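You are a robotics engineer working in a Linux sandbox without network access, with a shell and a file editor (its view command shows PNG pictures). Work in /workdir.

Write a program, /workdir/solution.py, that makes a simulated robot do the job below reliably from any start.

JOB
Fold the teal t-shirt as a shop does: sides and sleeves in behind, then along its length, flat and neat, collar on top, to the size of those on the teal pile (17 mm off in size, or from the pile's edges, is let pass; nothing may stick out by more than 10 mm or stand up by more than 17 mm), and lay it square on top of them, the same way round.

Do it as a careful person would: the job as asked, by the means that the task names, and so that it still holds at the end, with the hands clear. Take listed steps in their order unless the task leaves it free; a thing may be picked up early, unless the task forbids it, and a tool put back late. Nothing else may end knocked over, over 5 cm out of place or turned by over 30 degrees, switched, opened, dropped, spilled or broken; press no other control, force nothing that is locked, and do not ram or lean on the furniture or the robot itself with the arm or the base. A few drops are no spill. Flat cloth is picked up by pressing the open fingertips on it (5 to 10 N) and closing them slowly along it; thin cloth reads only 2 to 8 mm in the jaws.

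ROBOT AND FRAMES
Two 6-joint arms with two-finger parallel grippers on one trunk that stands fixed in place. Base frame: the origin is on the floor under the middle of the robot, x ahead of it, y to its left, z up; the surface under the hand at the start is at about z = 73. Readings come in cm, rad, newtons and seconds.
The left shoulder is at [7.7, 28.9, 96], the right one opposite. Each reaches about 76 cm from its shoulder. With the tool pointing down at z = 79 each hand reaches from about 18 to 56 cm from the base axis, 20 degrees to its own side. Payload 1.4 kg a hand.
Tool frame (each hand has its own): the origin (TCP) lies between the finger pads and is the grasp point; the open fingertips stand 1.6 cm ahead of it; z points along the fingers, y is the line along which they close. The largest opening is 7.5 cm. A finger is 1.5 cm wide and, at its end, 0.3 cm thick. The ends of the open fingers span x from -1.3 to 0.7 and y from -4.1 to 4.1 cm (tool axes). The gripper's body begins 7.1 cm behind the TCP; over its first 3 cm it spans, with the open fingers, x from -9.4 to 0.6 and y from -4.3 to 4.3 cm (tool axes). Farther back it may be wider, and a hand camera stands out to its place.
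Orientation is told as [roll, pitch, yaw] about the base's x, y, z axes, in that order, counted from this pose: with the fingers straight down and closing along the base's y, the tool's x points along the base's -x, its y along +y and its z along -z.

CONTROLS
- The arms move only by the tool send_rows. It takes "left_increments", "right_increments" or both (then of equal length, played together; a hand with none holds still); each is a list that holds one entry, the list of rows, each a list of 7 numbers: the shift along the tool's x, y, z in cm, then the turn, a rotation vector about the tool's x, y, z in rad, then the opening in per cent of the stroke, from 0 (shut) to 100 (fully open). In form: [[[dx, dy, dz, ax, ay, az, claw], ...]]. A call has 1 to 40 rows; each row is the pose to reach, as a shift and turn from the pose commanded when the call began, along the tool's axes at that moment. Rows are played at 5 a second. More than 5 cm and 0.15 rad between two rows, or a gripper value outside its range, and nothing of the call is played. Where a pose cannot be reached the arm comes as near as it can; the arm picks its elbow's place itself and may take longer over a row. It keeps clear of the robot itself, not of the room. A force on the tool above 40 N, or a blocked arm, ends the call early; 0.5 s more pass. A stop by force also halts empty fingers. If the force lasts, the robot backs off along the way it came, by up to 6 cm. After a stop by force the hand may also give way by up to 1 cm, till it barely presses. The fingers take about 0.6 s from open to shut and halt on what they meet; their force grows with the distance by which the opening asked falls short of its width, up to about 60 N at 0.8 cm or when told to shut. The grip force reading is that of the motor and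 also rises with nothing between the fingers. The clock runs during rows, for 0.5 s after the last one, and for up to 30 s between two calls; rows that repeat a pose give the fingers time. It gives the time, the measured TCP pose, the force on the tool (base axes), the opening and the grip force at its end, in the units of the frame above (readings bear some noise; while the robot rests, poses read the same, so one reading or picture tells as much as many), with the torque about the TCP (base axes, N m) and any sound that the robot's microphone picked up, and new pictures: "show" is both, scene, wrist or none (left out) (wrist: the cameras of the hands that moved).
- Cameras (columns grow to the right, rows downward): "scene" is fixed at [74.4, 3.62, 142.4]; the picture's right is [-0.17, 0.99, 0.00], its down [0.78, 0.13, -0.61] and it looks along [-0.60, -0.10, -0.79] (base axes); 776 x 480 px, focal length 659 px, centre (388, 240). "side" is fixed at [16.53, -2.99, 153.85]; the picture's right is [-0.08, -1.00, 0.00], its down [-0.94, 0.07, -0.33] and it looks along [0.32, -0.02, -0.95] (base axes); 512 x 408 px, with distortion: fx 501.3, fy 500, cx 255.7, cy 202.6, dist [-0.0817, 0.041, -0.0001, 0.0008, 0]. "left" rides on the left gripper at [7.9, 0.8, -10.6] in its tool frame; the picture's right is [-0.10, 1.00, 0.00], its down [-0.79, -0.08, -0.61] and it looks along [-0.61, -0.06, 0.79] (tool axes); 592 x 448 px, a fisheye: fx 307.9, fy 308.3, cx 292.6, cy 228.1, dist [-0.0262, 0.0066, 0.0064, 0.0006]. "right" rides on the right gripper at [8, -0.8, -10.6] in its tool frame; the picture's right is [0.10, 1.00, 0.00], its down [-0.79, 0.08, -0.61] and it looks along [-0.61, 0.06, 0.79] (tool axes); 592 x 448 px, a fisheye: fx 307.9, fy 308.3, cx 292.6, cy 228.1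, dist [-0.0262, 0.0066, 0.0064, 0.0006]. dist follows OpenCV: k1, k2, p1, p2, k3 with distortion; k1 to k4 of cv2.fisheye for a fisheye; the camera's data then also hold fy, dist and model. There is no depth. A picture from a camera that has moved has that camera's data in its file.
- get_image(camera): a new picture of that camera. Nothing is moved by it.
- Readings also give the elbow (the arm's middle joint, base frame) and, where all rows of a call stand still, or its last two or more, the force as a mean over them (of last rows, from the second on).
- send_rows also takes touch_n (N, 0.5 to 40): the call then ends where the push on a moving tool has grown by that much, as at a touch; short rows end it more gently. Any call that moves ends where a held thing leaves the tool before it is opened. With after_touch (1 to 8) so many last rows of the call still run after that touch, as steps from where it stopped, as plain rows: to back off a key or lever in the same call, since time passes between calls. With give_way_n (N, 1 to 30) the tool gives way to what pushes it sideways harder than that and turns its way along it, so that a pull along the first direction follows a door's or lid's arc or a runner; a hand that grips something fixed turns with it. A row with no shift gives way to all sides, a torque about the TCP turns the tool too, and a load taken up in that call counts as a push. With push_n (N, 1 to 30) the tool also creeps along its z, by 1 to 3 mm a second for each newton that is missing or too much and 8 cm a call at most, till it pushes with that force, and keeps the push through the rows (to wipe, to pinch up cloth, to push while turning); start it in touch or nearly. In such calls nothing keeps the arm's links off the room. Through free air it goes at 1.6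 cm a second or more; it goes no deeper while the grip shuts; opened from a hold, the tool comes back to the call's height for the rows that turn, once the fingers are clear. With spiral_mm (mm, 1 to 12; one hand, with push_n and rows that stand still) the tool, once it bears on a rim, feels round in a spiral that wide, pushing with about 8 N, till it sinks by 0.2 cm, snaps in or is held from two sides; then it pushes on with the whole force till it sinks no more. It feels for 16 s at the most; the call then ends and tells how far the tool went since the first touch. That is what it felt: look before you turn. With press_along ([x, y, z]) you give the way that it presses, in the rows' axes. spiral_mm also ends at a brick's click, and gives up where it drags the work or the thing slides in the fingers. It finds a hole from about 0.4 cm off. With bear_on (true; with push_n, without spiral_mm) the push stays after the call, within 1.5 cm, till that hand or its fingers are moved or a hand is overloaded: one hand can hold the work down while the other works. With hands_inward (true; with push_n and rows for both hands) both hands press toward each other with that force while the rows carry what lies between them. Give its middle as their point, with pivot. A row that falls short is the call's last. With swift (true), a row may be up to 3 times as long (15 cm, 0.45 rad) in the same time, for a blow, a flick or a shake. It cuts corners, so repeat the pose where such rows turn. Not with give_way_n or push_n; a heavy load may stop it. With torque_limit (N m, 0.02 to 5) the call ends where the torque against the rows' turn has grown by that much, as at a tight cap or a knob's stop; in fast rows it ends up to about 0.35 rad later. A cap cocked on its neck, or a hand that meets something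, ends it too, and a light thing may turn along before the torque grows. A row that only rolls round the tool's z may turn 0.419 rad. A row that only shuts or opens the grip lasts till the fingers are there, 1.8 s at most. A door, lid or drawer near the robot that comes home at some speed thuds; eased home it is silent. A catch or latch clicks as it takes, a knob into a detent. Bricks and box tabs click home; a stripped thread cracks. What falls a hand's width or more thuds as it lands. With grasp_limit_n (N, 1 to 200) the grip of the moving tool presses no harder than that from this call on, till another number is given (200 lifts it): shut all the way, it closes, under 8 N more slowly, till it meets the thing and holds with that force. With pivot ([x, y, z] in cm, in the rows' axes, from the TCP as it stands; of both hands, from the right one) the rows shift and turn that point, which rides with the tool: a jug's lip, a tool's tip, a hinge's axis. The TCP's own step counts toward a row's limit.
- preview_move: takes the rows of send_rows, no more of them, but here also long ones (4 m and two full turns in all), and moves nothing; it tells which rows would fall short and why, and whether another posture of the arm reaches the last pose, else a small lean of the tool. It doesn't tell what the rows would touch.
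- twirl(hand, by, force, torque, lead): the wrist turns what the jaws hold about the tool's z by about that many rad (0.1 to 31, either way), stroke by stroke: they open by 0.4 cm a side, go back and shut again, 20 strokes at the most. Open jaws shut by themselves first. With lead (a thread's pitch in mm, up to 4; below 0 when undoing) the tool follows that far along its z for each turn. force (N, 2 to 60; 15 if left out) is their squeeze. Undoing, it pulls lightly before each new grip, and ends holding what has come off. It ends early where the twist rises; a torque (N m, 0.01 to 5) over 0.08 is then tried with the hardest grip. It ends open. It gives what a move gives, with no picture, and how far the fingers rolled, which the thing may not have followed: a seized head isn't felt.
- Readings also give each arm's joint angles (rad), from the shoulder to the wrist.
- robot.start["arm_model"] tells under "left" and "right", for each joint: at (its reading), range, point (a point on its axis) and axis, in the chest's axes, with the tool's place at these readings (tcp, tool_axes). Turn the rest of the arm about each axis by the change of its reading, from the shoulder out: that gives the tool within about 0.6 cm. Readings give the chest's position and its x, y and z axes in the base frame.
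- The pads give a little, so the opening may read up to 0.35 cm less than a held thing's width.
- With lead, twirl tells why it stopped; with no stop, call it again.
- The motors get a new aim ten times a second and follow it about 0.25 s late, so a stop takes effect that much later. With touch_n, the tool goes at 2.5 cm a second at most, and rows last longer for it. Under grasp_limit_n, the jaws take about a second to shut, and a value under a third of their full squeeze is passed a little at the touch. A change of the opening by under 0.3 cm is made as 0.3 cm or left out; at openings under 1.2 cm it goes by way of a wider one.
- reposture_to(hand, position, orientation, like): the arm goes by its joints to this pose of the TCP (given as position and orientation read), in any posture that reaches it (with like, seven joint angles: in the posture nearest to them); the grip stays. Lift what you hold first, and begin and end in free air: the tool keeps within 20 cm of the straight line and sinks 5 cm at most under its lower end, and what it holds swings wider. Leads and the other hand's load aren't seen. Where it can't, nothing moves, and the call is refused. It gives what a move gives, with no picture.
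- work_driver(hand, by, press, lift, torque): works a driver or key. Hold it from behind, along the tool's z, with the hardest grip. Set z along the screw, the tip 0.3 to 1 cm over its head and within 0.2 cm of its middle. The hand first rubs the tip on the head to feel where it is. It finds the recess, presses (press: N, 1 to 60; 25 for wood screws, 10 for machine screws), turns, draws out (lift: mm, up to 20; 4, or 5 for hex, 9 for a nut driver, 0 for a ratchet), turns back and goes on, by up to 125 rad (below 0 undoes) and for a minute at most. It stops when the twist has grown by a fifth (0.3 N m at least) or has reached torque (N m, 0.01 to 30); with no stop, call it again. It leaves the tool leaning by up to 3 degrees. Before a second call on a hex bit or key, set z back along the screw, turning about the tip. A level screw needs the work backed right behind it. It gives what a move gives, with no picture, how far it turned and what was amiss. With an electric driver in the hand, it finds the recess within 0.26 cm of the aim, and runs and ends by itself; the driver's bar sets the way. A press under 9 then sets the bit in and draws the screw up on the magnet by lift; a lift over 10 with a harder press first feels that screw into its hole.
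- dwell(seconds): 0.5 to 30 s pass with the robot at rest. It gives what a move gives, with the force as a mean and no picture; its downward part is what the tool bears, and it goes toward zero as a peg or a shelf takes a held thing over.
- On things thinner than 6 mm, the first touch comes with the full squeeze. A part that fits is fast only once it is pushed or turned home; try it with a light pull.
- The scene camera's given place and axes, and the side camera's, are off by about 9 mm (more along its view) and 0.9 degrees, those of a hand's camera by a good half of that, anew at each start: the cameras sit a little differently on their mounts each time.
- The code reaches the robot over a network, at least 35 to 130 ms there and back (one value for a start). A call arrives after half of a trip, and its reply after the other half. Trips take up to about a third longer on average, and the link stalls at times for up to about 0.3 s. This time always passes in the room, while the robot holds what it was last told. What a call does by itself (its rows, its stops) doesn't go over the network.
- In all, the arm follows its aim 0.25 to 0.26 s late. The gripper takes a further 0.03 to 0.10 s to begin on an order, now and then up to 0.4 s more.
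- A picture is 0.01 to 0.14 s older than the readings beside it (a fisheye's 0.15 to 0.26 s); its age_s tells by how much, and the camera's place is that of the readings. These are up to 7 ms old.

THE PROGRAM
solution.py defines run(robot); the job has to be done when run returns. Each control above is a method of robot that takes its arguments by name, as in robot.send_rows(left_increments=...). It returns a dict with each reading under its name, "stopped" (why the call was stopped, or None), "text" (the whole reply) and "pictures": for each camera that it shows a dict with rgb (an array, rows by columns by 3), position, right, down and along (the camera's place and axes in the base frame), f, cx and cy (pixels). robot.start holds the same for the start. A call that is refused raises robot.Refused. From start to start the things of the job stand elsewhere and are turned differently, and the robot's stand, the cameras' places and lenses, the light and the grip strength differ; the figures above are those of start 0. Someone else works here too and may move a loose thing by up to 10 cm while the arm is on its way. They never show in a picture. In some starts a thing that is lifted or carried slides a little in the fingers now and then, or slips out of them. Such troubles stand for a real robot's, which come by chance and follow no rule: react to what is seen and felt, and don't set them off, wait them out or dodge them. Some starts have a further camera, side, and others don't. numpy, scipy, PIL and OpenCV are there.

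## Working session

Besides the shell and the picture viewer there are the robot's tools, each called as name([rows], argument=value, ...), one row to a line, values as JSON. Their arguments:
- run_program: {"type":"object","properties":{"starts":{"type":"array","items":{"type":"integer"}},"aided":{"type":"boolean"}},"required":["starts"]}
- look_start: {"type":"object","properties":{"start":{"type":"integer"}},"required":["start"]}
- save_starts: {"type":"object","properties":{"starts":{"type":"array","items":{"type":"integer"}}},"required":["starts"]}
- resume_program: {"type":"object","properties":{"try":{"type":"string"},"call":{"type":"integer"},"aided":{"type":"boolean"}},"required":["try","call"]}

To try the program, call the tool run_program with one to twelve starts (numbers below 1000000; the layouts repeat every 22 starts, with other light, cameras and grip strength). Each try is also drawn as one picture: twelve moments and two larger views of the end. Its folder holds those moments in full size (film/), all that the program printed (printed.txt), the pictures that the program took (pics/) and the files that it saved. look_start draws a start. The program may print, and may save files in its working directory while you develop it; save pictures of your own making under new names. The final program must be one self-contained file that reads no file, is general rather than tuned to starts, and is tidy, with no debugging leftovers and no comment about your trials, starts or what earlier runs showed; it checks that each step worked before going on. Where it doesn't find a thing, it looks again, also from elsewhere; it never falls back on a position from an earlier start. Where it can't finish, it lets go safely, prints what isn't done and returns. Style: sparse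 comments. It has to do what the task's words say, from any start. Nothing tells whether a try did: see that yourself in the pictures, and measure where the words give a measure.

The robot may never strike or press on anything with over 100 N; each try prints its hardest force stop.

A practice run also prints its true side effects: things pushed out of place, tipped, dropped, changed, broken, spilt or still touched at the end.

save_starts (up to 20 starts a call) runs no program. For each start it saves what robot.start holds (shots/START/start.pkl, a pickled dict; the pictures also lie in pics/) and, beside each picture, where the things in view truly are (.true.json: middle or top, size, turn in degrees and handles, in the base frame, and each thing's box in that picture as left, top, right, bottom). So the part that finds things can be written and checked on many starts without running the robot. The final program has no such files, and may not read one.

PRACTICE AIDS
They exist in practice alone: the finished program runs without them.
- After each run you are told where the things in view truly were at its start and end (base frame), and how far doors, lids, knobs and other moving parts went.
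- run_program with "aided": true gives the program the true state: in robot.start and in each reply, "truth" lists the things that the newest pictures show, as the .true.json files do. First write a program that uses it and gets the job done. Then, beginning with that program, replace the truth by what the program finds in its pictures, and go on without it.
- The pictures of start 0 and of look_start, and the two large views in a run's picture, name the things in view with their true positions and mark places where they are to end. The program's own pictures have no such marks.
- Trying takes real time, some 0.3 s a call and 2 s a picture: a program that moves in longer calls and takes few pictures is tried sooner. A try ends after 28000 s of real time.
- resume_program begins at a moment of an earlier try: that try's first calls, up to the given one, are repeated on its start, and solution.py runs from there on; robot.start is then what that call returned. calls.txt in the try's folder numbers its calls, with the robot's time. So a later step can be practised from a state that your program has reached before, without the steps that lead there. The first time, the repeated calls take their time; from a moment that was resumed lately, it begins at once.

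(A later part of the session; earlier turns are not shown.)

```bash
cd /workdir && sed -n 1,330p src/c_job.py
```

```text
WORK = Frame((27.4, 0, TABLE), 0.)
NEAREST, SHOULDER_REACH = 28.6, 61.
SLEEVE_WIDTH, HEM_WIDTH = 8.7, 8.55
DETOUR = np.array([(41., -10., TABLE), (50., -3., TABLE)])
LOOKOUTS = ((35, 22, 26), (40, 16, 24), (31, 29, 27))
OVERVIEW = (-6, 0, 20)
GRIP, SLACK, BITE, HEAP = 8, 0.7, 4., 0.68
TOW_LEAD = (0., 1.)
TOLERANCE, SQUARE = 1.7, 0.85


def home(hand, lookout=LOOKOUTS[0]):
    return np.multiply(lookout, [1, SIGN[hand], 1]) + TABLE * UP


class Job:
    def __init__(self, robot):
        self.hands = Hands(robot)
        self.pile = self.home_errors = self.overview_errors = self.pile_errors = None
        self.views = []
        self.drags = self.tugs = 0
        self.towed = False

    def go_home(self, lookout=LOOKOUTS[0]):
        ways = {}
        for h in HANDS:
            arm = self.hands[h]
            if self.home_errors:
                arm.errors = self.home_errors[h]
            tip = arm.goal.tip
            ways[h] = [Step(tip + 4 * UP - 3 * arm.outward(tip))] * int(tip[2] < TABLE + 15)
            ways[h].append(Step(home(h, lookout), tool(0, (-rad(4), 0)), 0.))
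        return self.hands.go(ways, 4.5, 0.14, rest=2, look=True, grasp_limit_n=200)

    def find_pile(self):
        arm = self.hands['left']
        for x, y in ((30, 42), (40, 32), (30, 54), (44, 52), (26, 32)):
            tip = np.array([x, y, TABLE + 26])
            R = arm.leaning(tip, lambda t: tool(0, -rad(t) * arm.outward(tip)), 3)
            view, = self.hands.go({'left': [Step(tip, R, 0.)]}, 4.5, rest=2, look=True)
            frame = find_print(view, Frame((45, 45, TABLE + PILE_HEIGHT), 0.), 40, 60)
            if frame:
                Print(frame).fit([view], (8, 4, 2))
                self.pile = frame
                return
        raise Impasse('the teal pile was not found')

    def find_shirt(self, stages=STAGES):
        """The shirt as both hands see it from home; the first fit also finds the errors of their readings."""
        first = self.home_errors is None
        for lookout in LOOKOUTS:
            self.views = self.go_home(lookout)
            shirt = find_shirt(self.views, self.pile, ['flat'] if first else stages)
            if shirt:
                shirt.fit(self.views, (40, 30, 15, 8, 4, 3), (0.4, 3.) if first else (0.2, 0.7))
                if misfit(shirt, self.views, self.pile) < 40:
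                    break
        else:
            raise Setback('it does not lie flat and neat' if shirt else 'it was not found')
        if first:
            for view in self.views:
                view.arm.adopt(view)
                view.moved = np.zeros(6)
            self.home_errors = {h: self.hands[h].errors for h in HANDS}
        return shirt

    def aim(self, shirt, views):
        """Refine the outline and the hands' poses by close views."""
        shirt.fit(self.views + views, (30, 15, 8, 4, 3), (0.3, 1.2))
        if min(view.agreement for view in views) < 0.4:
            raise Setback('it is not where it was seen')
        for view in views:
            view.arm.adopt(view)

    def drag(self, shirt):
        """Pull the flat shirt toward the work place by whichever edge leads."""
        S = shirt.frame
        low = {v: max(5, (28.2 - S(0, v)[0]) / S.u[0]) for v in (-13.5, 13.5)}
        edges = {'collar': (0, (35, 17), (35, -17), (5, 5)), 'hem': (180, (3, 12), (3, -12), (10, 10)),
                 'right': (-90, (low[-13.5], -13.5), (30, -19), (35, 12)),
                 'left': (90, (30, 19), (low[13.5], 13.5), (12, 35))}
        moves = {name: pulls(np.subtract(spots, (MIDDLE, 0)), (way - 40, way + 40), GYRATION)
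                 for name, (way, *spots, _) in edges.items()}
        plans = []
        for names in [(n,) for n in edges] + [(a, b) for a in ('collar', 'hem', 'right') for b in ('right', 'left')
                                              if a != b]:
            A = np.hstack([moves[n] for n in names])
            x, left_over = nnls(np.vstack([A, np.full(A.shape[1], 0.06)]), np.r_[S.twist_to(WORK), 0])
            twist = A[:, :4] @ x[:4]
            if np.linalg.norm(twist) > 0.5:
                plans.append((left_over + 0.7 * len(names), names[0], twist))
        _, name, twist = min(plans, key=lambda plan: plan[0])
        twist = twist + SLACK * unit(twist)
        T, spots, rolls = S.slid(twist), dict(zip(HANDS, edges[name][1:3])), dict(zip(HANDS, edges[name][3]))
        count = int(max(np.linalg.norm(S(*spot) - T(*spot)) for spot in spots.values()) / 1.3) + 2
        above, slide = {}, {}
        for h, spot in spots.items():
            arm = self.hands[h]
            R0, R1 = (arm.leaning(p, lambda t: tool(0, [0, SIGN[h] * rad(rolls[h]), 0] - rad(t) * arm.outward(p)))
                      for p in (S(*spot), T(*spot)))
            z = clearance(R0, 0.6) + 0.2
            above[h] = [Step(np.array([32, SIGN[h] * 12, TABLE + 12]), R0, 0.6)] * (rolls[h] > 30)
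            above[h] += [Step(S(*spot, 7), R0, 0.6), Step(S(*spot, z + 1.8))]
            slide[h] = [Step(S(*spot, z + dz), R0, 0.6) for dz in (1.2, 0.6, 0)]
            taut = 0.3 * unit(T(*spot) - T(*spots[OTHER[h]]))
            for k in np.arange(count + 1) / count:
                R = blend(R0, R1, k)
                slide[h].append(Step(S.slid(k * twist)(*spot, clearance(R, 0.6) + 0.2) + k * taut, R, 0.6, 3))
        self.hands.go(above, 4)
        self.hands.play(slide)

    def pinch(self, spots, gap, push, depth=0.):
        """Press the open fingertips on the cloth, close them along it and lift a little.

        spots gives for each hand the middle of the jaws, the direction into the cloth and the hand's posture.
        Returns how much higher than expected each hand has met the cloth.
        """
        def at(h, opening, inward, z=0.):
            middle, into, R = spots[h]
            return middle + inward * gap / 2 * into + (clearance(R, opening) + depth + z) * UP

        self.hands.go({h: [Step(at(h, gap, 0, 1.2), spots[h][2]), Step(at(h, gap, 0)), Step(push=push)]
                       for h in spots}, 0.6, grasp_limit_n=GRIP)
        higher = {h: max(0., self.hands[h].pose()[0][2] - self.hands[h].goal.tip[2]) for h in spots}
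        ks = np.linspace(0, 1, int(gap / 0.5) + 1)[1:]
        self.hands.play({h: [Step(at(h, gap * (1 - k), 0, higher[h] / 2), spots[h][2], gap * (1 - k), push)
                             for k in ks] for h in spots}, burst=3, grasp_limit_n=GRIP)
        self.hands.go({h: [Step(at(h, 0, 0.6, 0.6 + higher[h])), Step(at(h, 0, 1, 1.2 + higher[h]))]
                       for h in spots}, 1.5, holding=spots)
        return higher

    def fold_side(self, shirt, own):
        """One hand takes the cuff, the other the corner of the hem, and both lay the side over the back."""
        other, g, gap = OTHER[own], SIGN[own], 4.5
        nominal = {own: np.array([32.3, g * 24.7]), other: np.array([3., g * 16.65])}

        def jaws(h):
            return shirt.frame(*nominal[h] + shirt.near(*nominal[h]) + [0, g * (0.7 - gap / 2)])

        S = shirt.frame
        R = {own: self.hands[own].leaning(jaws(own), lambda t: S.tool(-t, g), 18),
             other: self.hands[other].leaning(jaws(other), lambda t: S.tool(0, g, -8 * g) @ mat([0, -rad(t), 0]),
                                              0, 15, 1)}
        self.aim(shirt, self.hands.go({
            own: [Step(jaws(own) + 6 * UP, R[own], gap), Step(jaws(own) + 2.7 * UP)],
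            other: [Step(S(5, -g * 6, 14), S.tool(0, -g * 20), gap),
                    Step(jaws(other) - 3 * g * S.v + 5 * UP, S.tool(0, -g * 15)),
                    Step(jaws(other) + 2.7 * UP, R[other])]}, 4, rest=2, look=True))
        S = shirt.frame
        higher = self.pinch({h: (jaws(h), -g * S.v, R[h]) for h in HANDS}, gap, 7)
        paths = {}
        for h, (u, v) in nominal.items():
            width = SLEEVE_WIDTH if h == own else HEM_WIDTH
            if shirt.stage == 'half':
                width += np.clip(0.8 * (width - shirt.edge(u + 4, 1)), -0.5, 1. if h == own else 0.3)
            begin = g * S.local(self.hands[h].goal.tip)[1]
            end = 2 * width - (g * v + 0.7 - gap) + (2.1 if h == own else 1.3)
            radius = (begin - end) / 2
            if h == own:
                R1 = self.hands[h].leaning(S(u, g * end, 2), lambda t: S.tool(
                    -min(t, 36), g * max(0, t - 36) + g * min(t, 36) * 0.3, -g * 12), 0, 66, 2.5)
                height, land, turned = 0.55 * radius, 1.8 if shirt.stage == 'flat' else 2.3, 2.6
            else:
                R1, height, land, turned = S.tool(0, -g * 45), 2.5, 1.8, 1.3
            paths[h] = [Step(S(u, g * (end + radius * (1 + np.cos(a))),
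                               higher[h] + 1.3 + (land - 1.3) * a / np.pi + height * np.sin(a)),
                             blend(R[h], R1, a / turned), 0.) for a in np.pi * np.arange(1, 17) / 16]
        try:
            self.hands.play(paths, holding=HANDS)
        except Setback:
            lost = min(range(16), key=lambda i: np.linalg.norm(paths[own][i].tip - self.hands[own].goal.tip))
            self.hands.play({h: path[lost::-1] for h, path in paths.items()})
            raise
        # The opened fingers stroke the pinched edges over, so that they unroll.
        cuff, hem = paths[own][-1].tip - 2.5 * g * S.v, paths[other][-1].tip - 3.8 * g * S.v - higher[other] / 2 * UP
        strokes = {own: (cuff + 0.8 * UP, cuff - 0.5 * g * S.v - 2 * S.u + 3 * UP),
                   other: (hem - 0.1 * UP, hem - 0.5 * g * S.v + 3 * UP)}
        self.hands.go({h: [Step(gap=1.6), Step(), *map(Step, tips)] for h, tips in strokes.items()}, 1.5)

    def slide(self, A, B, via=(), turn=0., push=5, depth=0.6):
        """The left hand presses its open fingers on the cloth at the frame A and takes it to B.

        Cloth that slides turns without wrinkling, so the turn is spread over the way.
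        """
        arm, gap = self.hands['left'], 7.4
        way = [A.o, *via, B.o]
        way[-1] = B.o + SLACK * unit(B.o - way[-2])
        length = np.linalg.norm(np.diff(way, axis=0), axis=1).sum()
        points = [A.o, *curve(way, int(length / 1.3) + 2)]
        frames = [Frame(point, A.yaw + min(1, k) * (B.yaw - A.yaw) + rad(turn))
                  for point, k in zip(points, np.linspace(0, 1.15, len(points)))]

        def posture(F, lean):
            return F.tool(-lean * F.u @ arm.outward(F.o))

        needed = {i: arm.least(frames[i].o, lambda t: posture(frames[i], t), 0, 36, 2)
                  for i in range(len(frames) - 1, -1, -3)}
        postures = [posture(F, max(lean - 1.5 * abs(i - j) for j, lean in needed.items()))
                    for i, F in enumerate(frames)]
        path = [Step(F(0, 0, depth + clearance(R, gap)), R, gap, push) for F, R in zip(frames, postures)]
        tip, R = path[0][:2]
        self.hands.go({'left': [Step(tip + 10 * UP, R, gap), Step(tip + 4 * UP)],
                       'right': [Step(np.array([30, -36, TABLE + 22]))]}, 4)
        self.hands.play({'left': arm.line([Step(tip), path[0]], 0.8) + path[1:] + path[-1:]})
        self.hands.go({'left': [arm.back(7)]}, 2)

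    def draw_near(self, shirt):
        """Pull the strip toward the robot till its shoulders are in easy reach."""
        S = shirt.axis(0, 42)
        way = S(42.5, 0)[0] - SHOULDER_REACH
        A = S.at(NEAREST + way - S.o[0], 0)
        aside = np.clip(S(42.5, 0)[1] - A.o[1], -way / 2, way / 2)
        self.slide(A, Frame(A.o + [-way, aside, 0], A.yaw - aside / 30), push=4, depth=0.3)

    def fold_length(self, shirt):
        """Lift the shoulders, draw the strip away from the robot and lay the collar down beyond the hem."""
        gap, first, last, lean, top = 4.6, 47, 128, 36, 16.5
        S = shirt.axis(0, 42)

        def across(h, turn):
            return np.sin(rad(turn)) * S.u + SIGN[h] * np.cos(rad(turn)) * S.v

        def posture(h, turn, lean, tilt, back=0.):
            tipped = mat(-rad(back) * S.v) @ mat(rad(tilt) * np.cross(UP, across(h, turn)))
            return tipped @ S.tool(0, 0, -SIGN[h] * turn) @ mat([0, -rad(lean), 0])

        def jaws(h):
            corner = np.array([42.5, SIGN[h] * HALF_WIDTH])
            return shirt.frame(*corner + shirt.near(*corner)) - (gap / 2 - 0.8) * across(h, first)

        R = {h: posture(h, first, lean, 5) for h in HANDS}
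        above = {h: jaws(h) - 2 * self.hands[h].outward(jaws(h)) + 6.5 * UP for h in HANDS}
        self.aim(shirt, self.hands.go({h: [Step(above[h] - 4 * S.u + 4 * UP, R[h], gap), Step(above[h])]
                                       for h in HANDS}, 4, rest=2, look=True))
        self.hands.go({h: [Step(jaws(h) + 3.5 * UP)] for h in HANDS})
        self.pinch({h: (jaws(h), -across(h, first), R[h]) for h in HANDS}, gap, 7, 0.2)

        S = shirt.axis(0, 42)
        grips = {h: S.local(self.hands[h].goal.tip) for h in HANDS}
        begin, uneven = (grips['left'][0] + grips['right'][0]) / 2, (grips['left'][0] - grips['right'][0]) / 2
        hem = 32.5 - S.o[0]
        end, crease, far = hem - 2, hem + 19.5, hem + 35.8

        def path(h, uneven):
            """The hand that holds more cloth keeps that much ahead along the strip, so that it hangs straight."""
            v, ahead = grips[h][1], SIGN[h] * uneven
            wide = v + 0.6 * SIGN[h]
            keys = [(begin, 1.8, v, 0, first, lean, 5, 0), ((begin + far) / 2, 6, v, 35, first + 15, 32, 0, 24),
                    (far, 11, wide, 55, 80, 35, 0, 44), (far - 2.5, top - 1, wide, 70, 90, 32, 0, 44),
                    (crease, top, wide, 90, 90, 30, 0, 12),
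                    ((crease + end) / 2 - 1, 11.7, wide, 130, (90 + last) / 2, 30, 0, 3),
                    (end, 2.4, wide, 180, last, lean, 0, 8)]
            return [Step(S(u + ahead * np.cos(rad(slope)), v, z + ahead * np.sin(rad(slope))), posture(h, *angles), 0.)
                    for u, z, v, slope, *angles in curve(keys, 28)]

        views = self.hands.play({h: path(h, uneven)[:16] + path(h, uneven)[15:16] for h in HANDS},
                                look=True, holding=HANDS)
        shirt.frame = Frame(shirt.frame.o + (hem - shirt.end(S, 0)) * S.u, shirt.frame.yaw)
        shirt.used = (shirt.mix @ shirt.nominal)[:, 0] < 15
        shirt.fit(views, (40, 25, 12, 6, 3), (0.3, 1.2))
        off = np.zeros(3)
        if min(view.agreement for view in views) > 0.5:
            lower = shirt.axis(0, 15)
            off = np.clip(lower(shirt.end(lower, 0), 0) - S(hem, 0), -3.5, 3.5)
        self.hands.play({h: [step._replace(tip=step.tip + min(1, i / 6) * off)
                             for i, step in enumerate(path(h, uneven - 0.2 * off @ S.v)[16:], 1)] for h in HANDS},
                        holding=HANDS)
        ends = {h: self.hands[h].goal.tip - 4 * across(h, last) for h in HANDS}
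        self.hands.go({h: [Step(gap=1.8), Step(), Step(ends[h] + 0.3 * UP),
                           Step(ends[h] + SIGN[h] * S.v + 1.5 * S.u + 4 * UP)] for h in HANDS}, 1.2)

    def hover(self, P, spots):
        """What the left hand sees when it points at spots of a frame, each from its distance."""
        arm, views = self.hands['left'], []
        for u, v, distance in spots:
            for lean in range(-12, 60, 3):
                R = P.tool(-lean)
                tip = P(u, v) - distance * R[:, 2]
                if arm.reaches(tip, R, 1.5):
                    break
            views += self.hands.go({'left': [Step(tip, R, 0.)]}, 4, 0.14, rest=4, look=True, grasp_limit_n=200)
        return views

    def survey(self):
        """Measure the pile, and the left hand's errors over it."""
        arm = self.hands['left']
        views = self.hover(self.pile, (OVERVIEW, (-5, -8, 13), (-3, 5, 5)))
        frame = find_print(views[0], self.pile, 13, 45)
        dots = frame and Print(frame).fit(views, (12, 8, 4, 2), (0.3, 2.))
        if not dots or min(view.agreement for view in views) < 0.3:
            raise Setback('the pile is not where it was')
        arm.adopt(views[0])
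        self.overview_errors = arm.errors
        arm.adopt(views[-1])
        self.pile, self.pile_errors = dots.frame, arm.errors
        self.hands.go({'left': [arm.back(8)]}, 4)

    def beside(self):
        """Where the folded shirt waits for the tow: off the pile's far right corner, within reach."""
        places = [self.pile.at(u, -27.3, -PILE_HEIGHT, rad(-25)) for u in range(10, 2, -1)]
        return next((B for B in places if self.hands['left'].reaches(B.o, B.tool(-30), 2)), places[-1])

    def bring_beside(self, packet):
        """Slide the folded shirt to its place beside the pile; on the way it is turned round."""
        A, B = packet.middle(), self.beside()
        A = Frame(A.o, B.yaw + (A.yaw - B.yaw + 1.5 * np.pi) % (2 * np.pi) - 1.5 * np.pi)
        via, turn = (DETOUR, 35) if abs(A.yaw - B.yaw) > 1 else ([B(-4, -3)], 0)
        self.slide(A.at(-1.5, 0), B.at(-1.5, 0), via, turn, 4.5)
        self.towed = False
        self.survey()

    def look_beside(self):
        """The folded shirt, if the left hand sees it clearly on the table beside the pile."""
        arm = self.hands['left']
        for _ in range(2):
            arm.errors = self.pile_errors
            views = self.hover(self.beside(), (OVERVIEW, (-7, 6, 8)))
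            packet = find_shirt(views, self.pile, ['packet'])
            if packet and packet.fit(views, (30, 15, 8, 4, 3), (0.3, 1.)) and views[0].agreement > 0.5:
                arm.adopt(views[-1])
                return packet

    def scoop(self, pin, side, lean):
        """One finger pins the folded shirt at the frame pin while the other heaps its edge up from one side."""
        def step(opening, z=0.1, push=0.):
            tilt = np.arcsin(0.5 / max(opening, 2.))
            R = pin.rolled(-lean, side * np.degrees(tilt))
            return Step(pin(0, side * opening / 2 * np.cos(tilt), clearance(R, opening) + z), R, opening, push)

        gap = BITE + 1
```

```bash
cd /workdir && sed -n 331,800p src/c_job.py
```

```text
        self.hands.go({'left': [step(gap, 8), step(gap, 4)]}, 4, 0.14)
        self.hands.go({'left': [step(gap, 1.2), step(gap), step(gap, push=6)]}, 0.7, grasp_limit_n=GRIP)
        path = [step(opening, push=6) for opening in np.linspace(gap, 1.4, 9)[1:]]
        self.hands.play({'left': path + path[-1:] + [step(1., push=6)._replace(gap=0.)] * 3}, burst=6,
                        grasp_limit_n=GRIP)
        self.hands.go({'left': [step(1., 1.7)._replace(gap=0.)]}, 1., holding=['left'])

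    def corner(self, packet, side):
        """Where to pin an end of the crease, at which both halves join, with the jaws along the diagonal."""
        return Frame(packet.frame(*packet.corners[side]), packet.middle().yaw + side * np.pi / 4).at(0, -side * BITE)

    def draw(self, pin, side, keys):
        """Take a corner along keys: u, v and z on the pile, and the hand's turn and roll in degrees."""
        arm, P = self.hands['left'], self.pile

        def step(u, v, z, turn, roll, lean):
            return Step(P(u, v, z), P.at(0, 0, 0, rad(side * 45 + turn)).rolled(-lean, side * roll), 0.)

        # Near the shoulder the wrist leans away from it, to make room for the camera.
        upright = int(min(-6, np.linalg.norm((P(*keys[-1][:2]) - arm.points[0])[:2]) - 30))
        lean = max(arm.least(P(*key[:3]), lambda t: step(*key, t).R, upright, 36, 3) for key in keys)
        self.scoop(pin, side, lean)
        arm.errors, self.towed = self.pile_errors, True
        # A thin hold lies nearer to the tip of the corner and has to go farther.
        keys = np.array(keys)
        keys[-2:, :2] += np.outer([0.7, 1], [-1, side]) * np.clip(2.2 * (HEAP - arm.gap), -0.4, 0.5)
        count = 4 + int(0.75 * np.linalg.norm(np.diff(keys, axis=0)[:, :2], axis=1).sum())
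        self.hands.play({'left': [step(*key, lean) for key in curve(keys, count)]}, holding=['left'])
        # The jaws open away from the inner finger, which then strokes the heaped edge flat.
        tip = arm.goal.tip + 1.5 * unit(side * P.v - P.u)
        self.hands.go({'left': [Step(tip, gap=4.), Step(), Step(tip + 2.5 * side * P.v + 0.7 * UP),
                                Step(tip + 2.5 * side * P.v + 6 * UP)]}, 1.2)

    def tow(self, packet):
        """Draw the folded shirt onto the pile. It trails like a cart, so the way curves till it has swung square."""
        P, S, pin = self.pile, packet.middle(), self.corner(packet, 1)
        u, v = S.local(pin(0, 0.5)) + TOW_LEAD
        self.draw(pin, 1, [(*P.local(pin.o), 2.5 - PILE_HEIGHT, np.degrees(S.yaw - P.yaw), 14),
                           (8, -9, 4, -41, 18), (6, v - 6.25, 6, -37, 18), (0.75, v - 1.55, 5.5, -22, 18),
                           (u + 3.5, v - 0.35, 3.4, -8, 6), (u, v, 1.7, 0, 0)])

    def look_on_pile(self):
        """The outline of the shirt on the pile; its print shows that it lies face up and the right way round."""
        arm = self.hands['left']
        for spot in (OVERVIEW, (-4, -4, 22)):
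            arm.errors = self.overview_errors
            view, = self.hover(self.pile, [spot])
            arm.errors = self.pile_errors
            top = find_print(view, self.pile.at(0, 0, PACKET_HEIGHT), 14, 45)
            packet = top and Outline('packet', top.at(-CENTRE, 0, -PACKET_HEIGHT))
            if packet and packet.fit([view], (15, 8, 4, 3), (0.01, 0.03)) and view.agreement > 0.5:
                return packet
        raise Setback('its print and outline are not seen there')

    def tug(self, packet):
        """Pull a shirt that lies off the pile's middle by the end of its crease that helps more, if one does."""
        P, S, plans = self.pile, packet.middle(), []
        want = np.r_[S.local(P.o), PACKET_GYRATION * (P.yaw - S.yaw)]
        for side in (1, -1):
            A = pulls([S.local(self.corner(packet, side).o)], (65 * side, 205 * side), PACKET_GYRATION)
            x, left_over = nnls(A, want)
            plans.append((left_over, side, A @ x))
        left_over, side, twist = min(plans, key=lambda plan: plan[0])
        if np.linalg.norm(want) < SQUARE or left_over > 0.8 * np.linalg.norm(want):
            return False
        pin, T = self.corner(packet, side), S.at(*twist[:2], 0, twist[2] / PACKET_GYRATION)
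        start, end = P.local(pin.o), P.local(T(*S.local(pin.o)))
        held, turns = P.local(pin(0, 0.5 * side)), np.degrees([S.yaw - P.yaw, T.yaw - P.yaw])
        move = end - start + SLACK * unit(end - start)
        self.tugs += 1
        self.draw(pin, side, [(*held, 2.5, turns[0], 14), (*held + move / 2, 3, turns.mean(), 7),
                              (*held + move, 1.7, turns[1], 0)])
        return True

    def pat(self):
        """Press the crease and the sides flat."""
        arm, P, gap = self.hands['left'], self.pile, 5.5
        for u, v, turn in ((-9.3, -4.7, 0), (-9.3, 4.7, 0), (-3, 5.5, 45), (-3, -5.5, -45)):
            R = arm.leaning(P(u, v, 8), lambda t: P.tool(-t, 0, turn), -12, 36)
            tip = P(u, v, 1 + clearance(R, gap))
            self.hands.go({'left': [Step(tip + 6 * UP, R, gap)]}, 4, 0.14)
            self.hands.go({'left': [Step(tip), Step(push=2.), Step(push=2.), Step(tip + 6 * UP)]}, 1.2)

    def fold(self):
        """Take the next step of the folding; true once the folded shirt has been sent to the pile."""
        shirt = self.find_shirt()
        if shirt.stage == 'flat':
            off = shirt.frame.o - WORK.o
            if self.drags < 5 and (not -1.1 < off[0] < 2 or abs(off[1]) > 2 or abs(shirt.frame.yaw) > rad(3)):
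                self.drags += 1
                self.drag(shirt)
            else:
                self.fold_side(shirt, 'left')
        elif shirt.stage == 'half':
            self.fold_side(shirt, 'right')
        elif shirt.stage == 'strip' and shirt.frame(42.5, 0)[0] > SHOULDER_REACH + 1.8:
            self.draw_near(shirt)
        elif shirt.stage == 'strip':
            self.fold_length(shirt)
        else:
            self.find_pile()
            self.bring_beside(shirt)
            return True

    def stack(self):
        """Take the next step toward the top of the pile; true once the shirt has left the table."""
        packet = self.look_beside()
        if not packet and self.towed:
            return True
        if packet:
            A, B = packet.middle(), self.beside()
            clear = self.pile.local(packet.frame(*packet.corners.T))[:, 1].max() < -HALF_WIDTH - 2
            if clear and np.linalg.norm(A.o - B.o) < 4 and A.u @ B.u > np.cos(rad(20)):
                self.tow(packet)
                return True
        self.bring_beside(packet or self.find_shirt(['packet']))

    def square(self):
        return self.tugs > 2 or not self.tug(self.look_on_pile())

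    def check(self):
        packet = self.look_on_pile()
        corners = self.pile.local(packet.frame(*packet.corners.T))
        off = np.abs(np.r_[-corners.min(0), corners.max(0)] - [HALF_LENGTH, HALF_WIDTH] * 2).max()
        if off > TOLERANCE + 0.4:
            raise Impasse(f'the shirt lies on the pile, but an edge is {10 * off:.0f} mm off')
        return True

    def let_go(self):
        """Open the hands and lift them clear, one at a time, so that one that is stuck does not keep the other."""
        for h in HANDS:
            arm = self.hands[h]
            aside = np.clip(home(h) - arm.goal.tip, -2, 2) * [1, 1, 0]
            with suppress(Setback):
                self.hands.go({h: [Step(gap=2.5), Step(), Step(arm.goal.tip + aside + 6 * UP)]}, 1.5, rest=1)
                arm.settle()

    def persist(self, step, tries, task):
        """Repeat a step till it returns true; after a setback the hands let go first."""
        setbacks = []
        for _ in range(tries):
            try:
                if step():
                    return
            except Setback as setback:
                setbacks.append(setback)
                self.let_go()
                if len(setbacks) > 3:
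                    break
        raise Impasse(f'the shirt is not {task}' + (f' ({setbacks[-1]})' if setbacks else ''))

    def do(self):
        self.find_pile()
        self.persist(self.fold, 14, 'folded')
        self.persist(self.stack, 6, 'on the pile')
        self.persist(self.square, 6, 'square on the pile')
        self.pat()
        self.persist(self.check, 2, 'flat on the pile')


def run(robot):
    job = Job(robot)
    try:
        job.do()
        print('The shirt is folded and lies on the pile.')
    except Exception as trouble:
        job.let_go()
        print('Not done:', trouble if isinstance(trouble, Impasse) else f'the job broke off ({trouble})')
    try:
        job.go_home()
    except Setback as trouble:
        print('The hands are not back home:', trouble)
```

```bash
cd /workdir && cat src/dbg.py src/x14.py && cat dev/t48.py && cat dev/off.py && cat dev/pp.py && cat dev/sum.sh
```

```text
# ---- development hooks ----
import os, sys, time, pickle, traceback, copy
np.set_printoptions(precision=2, suppress=True, linewidth=200)
START = int(os.getcwd().split('start')[-1].split('_')[0]) if 'start' in os.getcwd() else 0
DBG = dict(n=0, t0=time.time(), last=None, job=None, truth={})
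def log(*a):
    with open('log.txt', 'a') as f: print(*a, file=f)
def _truth(name='teal t-shirt'): return DBG['truth'].get(name)
def _caller():
    f = sys._getframe(2)
    while f and f.f_code.co_name in ('send', 'play', 'go', '_send', '_fit', '<dictcomp>', '<listcomp>'): f = f.f_back
    return f.f_code.co_name
def _note(r):
    for t in sorted(r.get('truth') or [], key=lambda t: t['centre'][2]):
        if t['name'] == 'teal t-shirt' or t['centre'][2] > 75.5: DBG['truth'][t['name']] = t
_send0 = Hands.send
def _send(self, paths, options):
    if options.get('show') and DBG.get('both'): options = dict(options, show='both')
    r = _send0(self, paths, options); DBG['n'] += 1; DBG['last'] = r; tag = _caller(); _note(r)
    log(f"#{DBG['n']} {tag} t={r['t']:.1f} real={time.time()-DBG['t0']:.0f} {r['stopped'] or ''}", ' '.join(l[:10] + l[55:] for l in r['text'].split('\n') if 'out of reach' in l))
    for h in paths:
        A = self[h]; p, R = A.pose()
        log('   ', h[0], p, 'err', p - A.goal.tip, np.degrees(vec(R @ A.goal.R.T)).round(1), 'F', r[h + '_contact_force'], 'w', r[h + '_width'], 'g', r[h + '_grip_force'])
    for t in r.get('truth') or []:
        if t['name'] == 'teal t-shirt' and r.get('pictures'): log('    T', t.get('own_corners'), t.get('neck'), 'top', t.get('top_z'))
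    J = DBG['job']
    if r.get('pictures') and J:
        pickle.dump(dict(r=dict(r), arms={h: {**A.__dict__, 'goal': tuple(A.goal)} for h, A in self.arms.items()}, tag=tag, hands=list(paths),
                         home=J.home_errors, pile=J.pile and (J.pile.o, J.pile.yaw), pile_errors=getattr(J, 'pile_errors', None), overview=J.overview_errors, truth=DBG['truth']), open(f"c{DBG['n']:03d}.pkl", 'wb'))
    return r
Hands.send = _send
_rows0 = Arm.rows
def _rows(self, path):
    aim = self.aim; rows = _rows0(self, path); J = DBG['job']
    if J and not DBG.get('mock'):
        with open('aims.pkl', 'ab') as f: pickle.dump((DBG['n'] + 1, [h for h in HANDS if J.hands[h] is self][0], aim, rows), f)
    return rows
Arm.rows = _rows
_fit0 = Shape.fit
def _fit(self, views, *a):
    t0 = time.process_time(); _fit0(self, views, *a); F = self.frame
    log('  FIT', _caller(), getattr(self, 'stage', 'print'), F.o, np.degrees(F.yaw).round(1), f'cpu {time.process_time()-t0:.2f}')
    for v in views: log('      view', v.moved[:3], np.degrees(v.moved[3:]).round(1), 'agree', round(v.agreement, 2))
    if isinstance(self, Outline):
        log('      du', self.offset[:, 0].round(1)); log('      dv', self.offset[:, 1].round(1)); t = _truth()
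        if t: log('      neck err', (self.neck() - t['neck'])[:2], 'corners', [F.local(np.array(c)).round(1).tolist() for c in t['own_corners']])
    else:
        t = _truth('folded teal t-shirt')
        if t: log('      pile true in fit', F.local(np.array(t['centre'])), round((t['yaw'] + 90 - np.degrees(F.yaw) + 180) % 360 - 180, 1))
    return self
Shape.fit = _fit
_misfit0 = misfit
def misfit(*a):
    m = _misfit0(*a); log('      misfit', m); return m
def rel():
    t, p = _truth(), _truth('folded teal t-shirt')
    if not (t and p): return
    Q = Frame((*p['centre'][:2], 77.2), rad(p['yaw'] + 90)); f = lambda x: ((np.array(x) - Q.o) @ np.c_[Q.u, Q.v, UP]).round(1).tolist()
    log('REL centre', f(t['centre']), 'corners', f(t['corners']), 'neck', f(t['neck']), 'hem', f(t['own_corners'][:2]), 'top', round(t['top_z'] - 77.2, 1))
_rec0 = Job.let_go
def _rec(self):
    if sys.exc_info()[1]: log('SETBACK', repr(sys.exc_info()[1]))
    _rec0(self)
Job.let_go = _rec
_init0 = Job.__init__
def _init(self, robot): _init0(self, robot); DBG['job'] = self; _note(robot.start)
Job.__init__ = _init
def restore(robot, run, n):
    d = pickle.load(open(f'/workdir/runs/{run[:3]}_start{run[4:]}/c{int(n):03d}.pkl', 'rb')); J = Job.__new__(Job); H = J.hands = Hands.__new__(Hands); H.robot = robot; H.arms = {}
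    for h in HANDS:
        A = H.arms[h] = Arm.__new__(Arm); A.__dict__.update(d['arms'][h]); A.goal = Step(*A.goal)
    J.home_errors, J.pile, J.pile_errors = d['home'], d['pile'] and Frame(*d['pile']), d['pile_errors']
    J.overview_errors = d.get('overview'); J.drags = J.tugs = 0; J.towed = False
    J.views = [View(d['r']['pictures'][h], H[h]) for h in d['hands']]; DBG.update(n=int(n), job=J, last=d['r'], truth=d['truth']); return J
_run0 = run
def run(robot):
    try: globals().get('experiment', _run0)(robot)
    except Exception: log(traceback.format_exc()); print('error')


def note(J, packet, tag):
    P = J.pile; M = packet.middle(); C = P.local(packet.frame(*packet.corners.T))
    log('PLACED', tag, P.local(M.o), np.degrees(M.yaw - P.yaw).round(1), 'edges', np.r_[-C.min(0), C.max(0)] - [HALF_LENGTH, HALF_WIDTH] * 2); rel()
_look0 = Job.look_on_pile
def _look(self):
    try: packet = _look0(self)
    except Setback: rel(); raise
    note(self, packet, DBG.get('tag')); return packet
Job.look_on_pile = _look
_draw0 = Job.draw
def _draw(self, pin, side, keys):
    DBG['tag'] = 'tow' if len(keys) > 3 else 'tug'; log('TUG' if len(keys) == 3 else 'WAY', side, np.array(keys)[:, :2].round(1).tolist()); _draw0(self, pin, side, keys)
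Job.draw = _draw
_tow0 = Job.tow
def _tow(self, packet):
    P = self.pile; S = packet.middle(); log('GRIP', P.local(S.o), np.degrees(S.yaw - P.yaw).round(1), 'w', [round(float(packet.edge(u, 1) + packet.edge(u, -1)), 1) for u in (23, 32, 42)]); _tow0(self, packet)
Job.tow = _tow
_pat0 = Job.pat
def _pat(self):
    DBG['tag'] = 'pat'; _pat0(self)
Job.pat = _pat
def mock_patch(M):
    global rel
    rel = lambda: None; DBG["mock"] = True
exec(open('/workdir/dev/off.py').read())
import ast
def nums(s): return np.array([float(x) for x in re.findall(r'-?\d+\.?\d*(?:e-?\d+)?',s)])
for run in sum((runs(r) for r in sys.argv[1].split(',')),[]):
    T=open(path(run)+'/log.txt').read(); out=[]
    blocks=re.split(r'(?m)^(?=#\d+ )',T)
    for i,b in enumerate(blocks):
        if not(b.startswith('#') and b.split()[1]=='fold_side' and 'FIT aim' in b): continue
        stage=re.search(r'FIT aim (\w+)',b).group(1); hand='r' if stage=='flat' else 'l'; k=1 if stage=='flat' else 0; g=1 if stage=='flat' else -1
        hem=np.array(ast.literal_eval(re.search(r'T (\[\[.*?\]\])',b).group(1))[k])
        def H(b):
            m=re.search(r'^ +'+hand+r' \[(.*?)\] err \[(.*?)\].* w (\S+)',b,re.M); return nums(m.group(1)),nums(m.group(2)),float(m.group(3))
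        try:
            p,e,w=H(blocks[i+1]); p2,e2,w2=H(blocks[i+4])
            nx=next(c for c in blocks[i+1:] if 'FIT find_shirt' in c); c=ast.literal_eval(re.search(r'corners (\[\[.*\]\])',nx).group(1))[k]; z=ast.literal_eval(re.search(r'T (\[\[.*?\]\])',nx).group(1))[k][2]-73
        except Exception as ex: out.append('--'); continue
        out.append('%s outer-edge %5.1f du %4.1f ez %5.2f ev %5.2f drift %5.2f w %.2f -> v %5.1f z %.1f'%(hand,g*(p[1]-hem[1])+2.25,p[0]-hem[0],e[2],g*e[1],g*(p2[1]-p[1]),w2,g*c[1],z))
    print(run.ljust(8),' | '.join(out))
import sys,os,pickle,re,glob; sys.path[:0]=['/workdir','/workdir/dev']
os.makedirs('/tmp/t10',exist_ok=True); os.chdir('/tmp/t10')
from solution import *
import solution as SOL
SOL.log=lambda *a: None
def runs(prefix):
    return [prefix[:3]+'_'+d.split('start')[1] for d in sorted(glob.glob(f'/workdir/runs/{prefix[:3]}_start{prefix[4:] or "*"}'),key=lambda d:int(d.split('start')[1]))]
def path(run): return f'/workdir/runs/{run[:3]}_start{run[4:]}'
def calls(run,tag=None):
    return [int(n) for n,t in re.findall(r'^#(\d+) (\S+)',open(path(run)+'/log.txt').read(),re.M) if tag in(None,t) and os.path.exists(path(run)+f'/c{int(n):03d}.pkl')]
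def at(run,n): return restore(None,run,n)
def true_pile():
    p=DBG['truth']['folded teal t-shirt']; return Frame((*p['centre'][:2],77.2),rad(p['yaw']+90))
def ortho(view,F,ur,vr,z=0,k=12):
    U,V=np.meshgrid(np.arange(ur[1],ur[0],-1/k),np.arange(vr[1],vr[0],-1/k),indexing='ij'); q=view.project(F(U,V,z)).astype(np.float32)
    im=cv2.remap(view.picture['rgb'],q[...,0],q[...,1],cv2.INTER_CUBIC)[...,::-1]
    return np.clip(im*(170/np.percentile(view.picture['rgb'],90)),0,255).astype(np.uint8).copy(), (lambda u,v:(int((vr[1]-v)*k),int((ur[1]-u)*k)))
def sheet(ims,cols,name='m.png'):
    ims=list(ims)+[ims[0]*0]*(-len(ims)%cols); cv2.imwrite('/workdir/dev/'+name,np.vstack([np.hstack(ims[i:i+cols]) for i in range(0,len(ims),cols)]))
def heights(views,F,ur,vr,zs,k=6,win=4.):
    U,V=np.meshgrid(np.arange(ur[1],ur[0],-1/k),np.arange(vr[1],vr[0],-1/k),indexing='ij'); G=lambda a,s:cv2.GaussianBlur(a,(0,0),s)
    gs=[np.log(v.picture['rgb'].astype(np.float32).sum(2)+10) for v in views]; sc=[]
    for z in zs:
        o=[]
        for v,g in zip(views,gs):
            q=v.project(F(U,V,z)).astype(np.float32); a=cv2.remap(G(g,0.7),q[...,0],q[...,1],cv2.INTER_LINEAR); a=a-G(a,2.5); o.append(a/np.sqrt(G(a*a,2.5)+2e-5))
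        sc.append(sum(G(o[i]*o[j],win) for i in range(len(o)) for j in range(i))/(len(o)*(len(o)-1)/2))
    sc=np.array(sc); from scipy.ndimage import gaussian_filter1d,median_filter
    sc=gaussian_filter1d(sc,1,axis=0); return median_filter(np.array(zs)[sc.argmax(0)],5),sc.max(0)
def colour(Z,C,lo=0,hi=6):
    im=cv2.applyColorMap(np.clip((Z-lo)/(hi-lo)*255,0,255).astype(np.uint8),cv2.COLORMAP_TURBO); im[C<0.2]//=4; return im
import sys,pickle,cv2,numpy as np,glob,re
# pp.py cols width runs(013_43,...) tag[:nth]/cam,... [crop]
cols,w=int(sys.argv[1]),int(sys.argv[2]); ims=[]
for run in sys.argv[3].split(','):
  for d in sorted(glob.glob(f'/workdir/runs/{run[:3]}_start{run[4:] or "*"}'),key=lambda d:int(d.split('start')[1])):
    calls=re.findall(r'^#(\d+) (\S+)',open(d+'/log.txt').read(),re.M)
    for spec in sys.argv[4].split(','):
        spec,cams=spec.split('/'); tag,_,nth=spec.partition(':'); ns=[int(tag)] if tag.isdigit() else [int(n) for n,t in calls if t==tag and glob.glob(d+f'/c{int(n):03d}.pkl')]
        for c in cams:
            c={'l':'left','r':'right','s':'scene','d':'side'}[c]
            try: n=ns[int(nth or -1)]; r=pickle.load(open(d+f'/c{n:03d}.pkl','rb')); i=r['r']['pictures'][c]['rgb'][...,::-1].copy()
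            except Exception: ims.append(np.zeros((10,w,3),np.uint8)); continue
            i=np.clip(i*(160/np.percentile(i,90)),0,255).astype(np.uint8)
            if len(sys.argv)>5 and c in('left','right'): x0,y0,x1,y1=map(int,sys.argv[5].split(',')); i=i[y0:y1,x0:x1]
            i=cv2.resize(i,(w,int(w*i.shape[0]/i.shape[1])),interpolation=cv2.INTER_AREA if w<i.shape[1] else cv2.INTER_CUBIC)
            cv2.putText(i,f"{d.split('/')[-1].replace('start','')} #{n} {r['tag']} {c}",(4,14),0,0.45,(0,255,255),1); ims.append(i)
h=max(i.shape[0] for i in ims); out=np.zeros((h*((len(ims)+cols-1)//cols),w*cols,3),np.uint8)
for k,i in enumerate(ims): out[k//cols*h:k//cols*h+i.shape[0],k%cols*w:k%cols*w+w]=i
cv2.imwrite('/workdir/dev/m.png',out)
#!/bin/bash
for d in $(ls -d /workdir/runs/$1_* | sort -t t -k3 -n); do echo "== $(basename $d) $(head -c 200 $d/printed.txt | tr '\n' ' ')"; grep -e '^GRIP' -e '^PLACED' -e '^TUG' -e '^REL' -e SETBACK -e Error -e '^NOTE' $d/log.txt | cut -c1-260 | sed -e 's/corners.*neck/neck/' -e 's/hem.*top/top/' | sed -z 's/\nREL/ |/g'; done
```

```bash
cd /workdir && cat dev/t37.py; cat dev/t38.py; python3 dev/t48.py 03[4-8] 2>&1 | tail -130
```

```text
exec(open('/workdir/dev/off.py').read())
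ims=[]; idx=[int(x) for x in sys.argv[2].split(',')]
for run in sum((runs(r) for r in sys.argv[1].split(',')),[]):
    T=open(path(run)+'/log.txt').read(); tw=[int(n) for n in re.findall(r'^#(\d+) (?:tow|draw)',T,re.M)]
    if not tw: continue
    hs=[n for n in calls(run,'hover') if n>tw[0]]
    for i in idx:
        if i>=len(hs): continue
        n=hs[i]; J=at(run,n); t=DBG['truth']['teal t-shirt']; Q=true_pile(); P=J.pile; v=J.views[0]
        top=find_print(v,P.at(0,0,PACKET_HEIGHT),14,45)
        if not top: print(run,n,'no print'); continue
        s=Outline('packet',top.at(-CENTRE,0,-PACKET_HEIGHT)).fit([v],(15,8,4,3),(0.01,0.03)); M=s.middle(); C=P.local(s.frame(*s.corners.T))
        c=Q.local(np.array(t['corners'])); cr=c[c[:,0]<0]; sh=c[c[:,0]>0]; yaw=np.degrees(np.arctan2(sh[:,1].mean()-cr[:,1].mean(),20.4))
        print(run,n,'ag %.2f'%v.agreement,'mid',P.local(M.o),'yaw %.1f'%np.degrees(M.yaw-P.yaw),'| true',(Q.local(np.array(t['centre']))+[1.7,0]),'vc %.1f yaw %.1f'%(c[:,1].mean(),yaw),'| L',C[1:4,1],'R',C[:-4:-1,1],'near',C[[1,0,-1],0],'neck %.1f'%P.local(s.neck())[0],'%.1f'%Q.local(np.array(t['neck']))[0])
        im,f=ortho(v,P,(-16,16),(-14,14),1.,12); cv2.putText(im,run+f" #{n} {t['top_z']-77.2:.1f}",(4,14),0,0.5,(0,255,255),1)
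        cv2.rectangle(im,f(11.45,9.45),f(-11.45,-9.45),(0,255,255),1); cv2.polylines(im,[np.array([f(*x) for x in C])],True,(255,0,255),1)
        for x in c: cv2.circle(im,f(*x),3,(0,0,255),-1)
        ims.append(im)
sheet(ims,4)
exec(open('/workdir/dev/off.py').read())
import ast
NOM=np.array([(-11.2,8.8),(-11.2,-8.8),(8.9,-9.2),(8.9,9.2)])
def rigid(c,neck=None):
    c=np.array(c)[:,:2]; m=c.mean(0); d=c-m
    best=None
    a=np.arctan2(d[:,1],d[:,0]); o=np.argsort(a)  # -135,-45,45,135
    d=d[o]; n=np.array([(-10,-9),(10,-9),(10,9),(-10,9.)])
    th=np.arctan2((n[:,0]*d[:,1]-n[:,1]*d[:,0]).sum(),(n*d).sum())
    side=np.degrees(np.arctan2((d[1]+d[2]-d[0]-d[3])[1],(d[1]+d[2]-d[0]-d[3])[0])); e=d[2]+d[3]-d[0]-d[1]; end=np.degrees(np.arctan2(-e[0],e[1]))
    return m,np.degrees(th),side,end,c[o]
for run in sum((runs(r) for r in sys.argv[1].split(',')),[]):
    T=open(path(run)+'/log.txt').read(); tw=[int(n) for n in re.findall(r'^#(\d+) (?:tow|draw)',T,re.M)]
    if not tw: continue
    hs=calls(run,'hover'); b=[n for n in hs if n<tw[0]][-1]; a=[n for n in hs if n>tw[0]]
    if not a: continue
    J=at(run,b); Q=true_pile(); t=DBG['truth']['teal t-shirt']; m0,th0,s0,e0,c0=rigid(Q.local(np.array(t['corners'])))
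    J=at(run,a[0]); Q1=true_pile(); t=DBG['truth']['teal t-shirt']; m,th,s,e,c=rigid(Q.local(np.array(t['corners'])))
    w=re.search(r'^WAY 1 (.*)',T,re.M); tune=re.search(r'^TUNE.*',T,re.M)
    print(run,'before',m0.round(1),'%.0f(%.0f %.0f)'%(th0,s0,e0),'after',m.round(1),'yaw %.1f (side %.1f end %.1f)'%(th,s,e),'corner',c[3].round(1),'pile',Q.local(Q1.o).round(1),'%.1f'%np.degrees(Q1.yaw-Q.yaw),'P',Q.o[:2].round(0),round(np.degrees(Q.yaw)%360), 'bulge %.1f'%(ast.literal_eval(w.group(1))[3][0]/0.3) if w else '')
```

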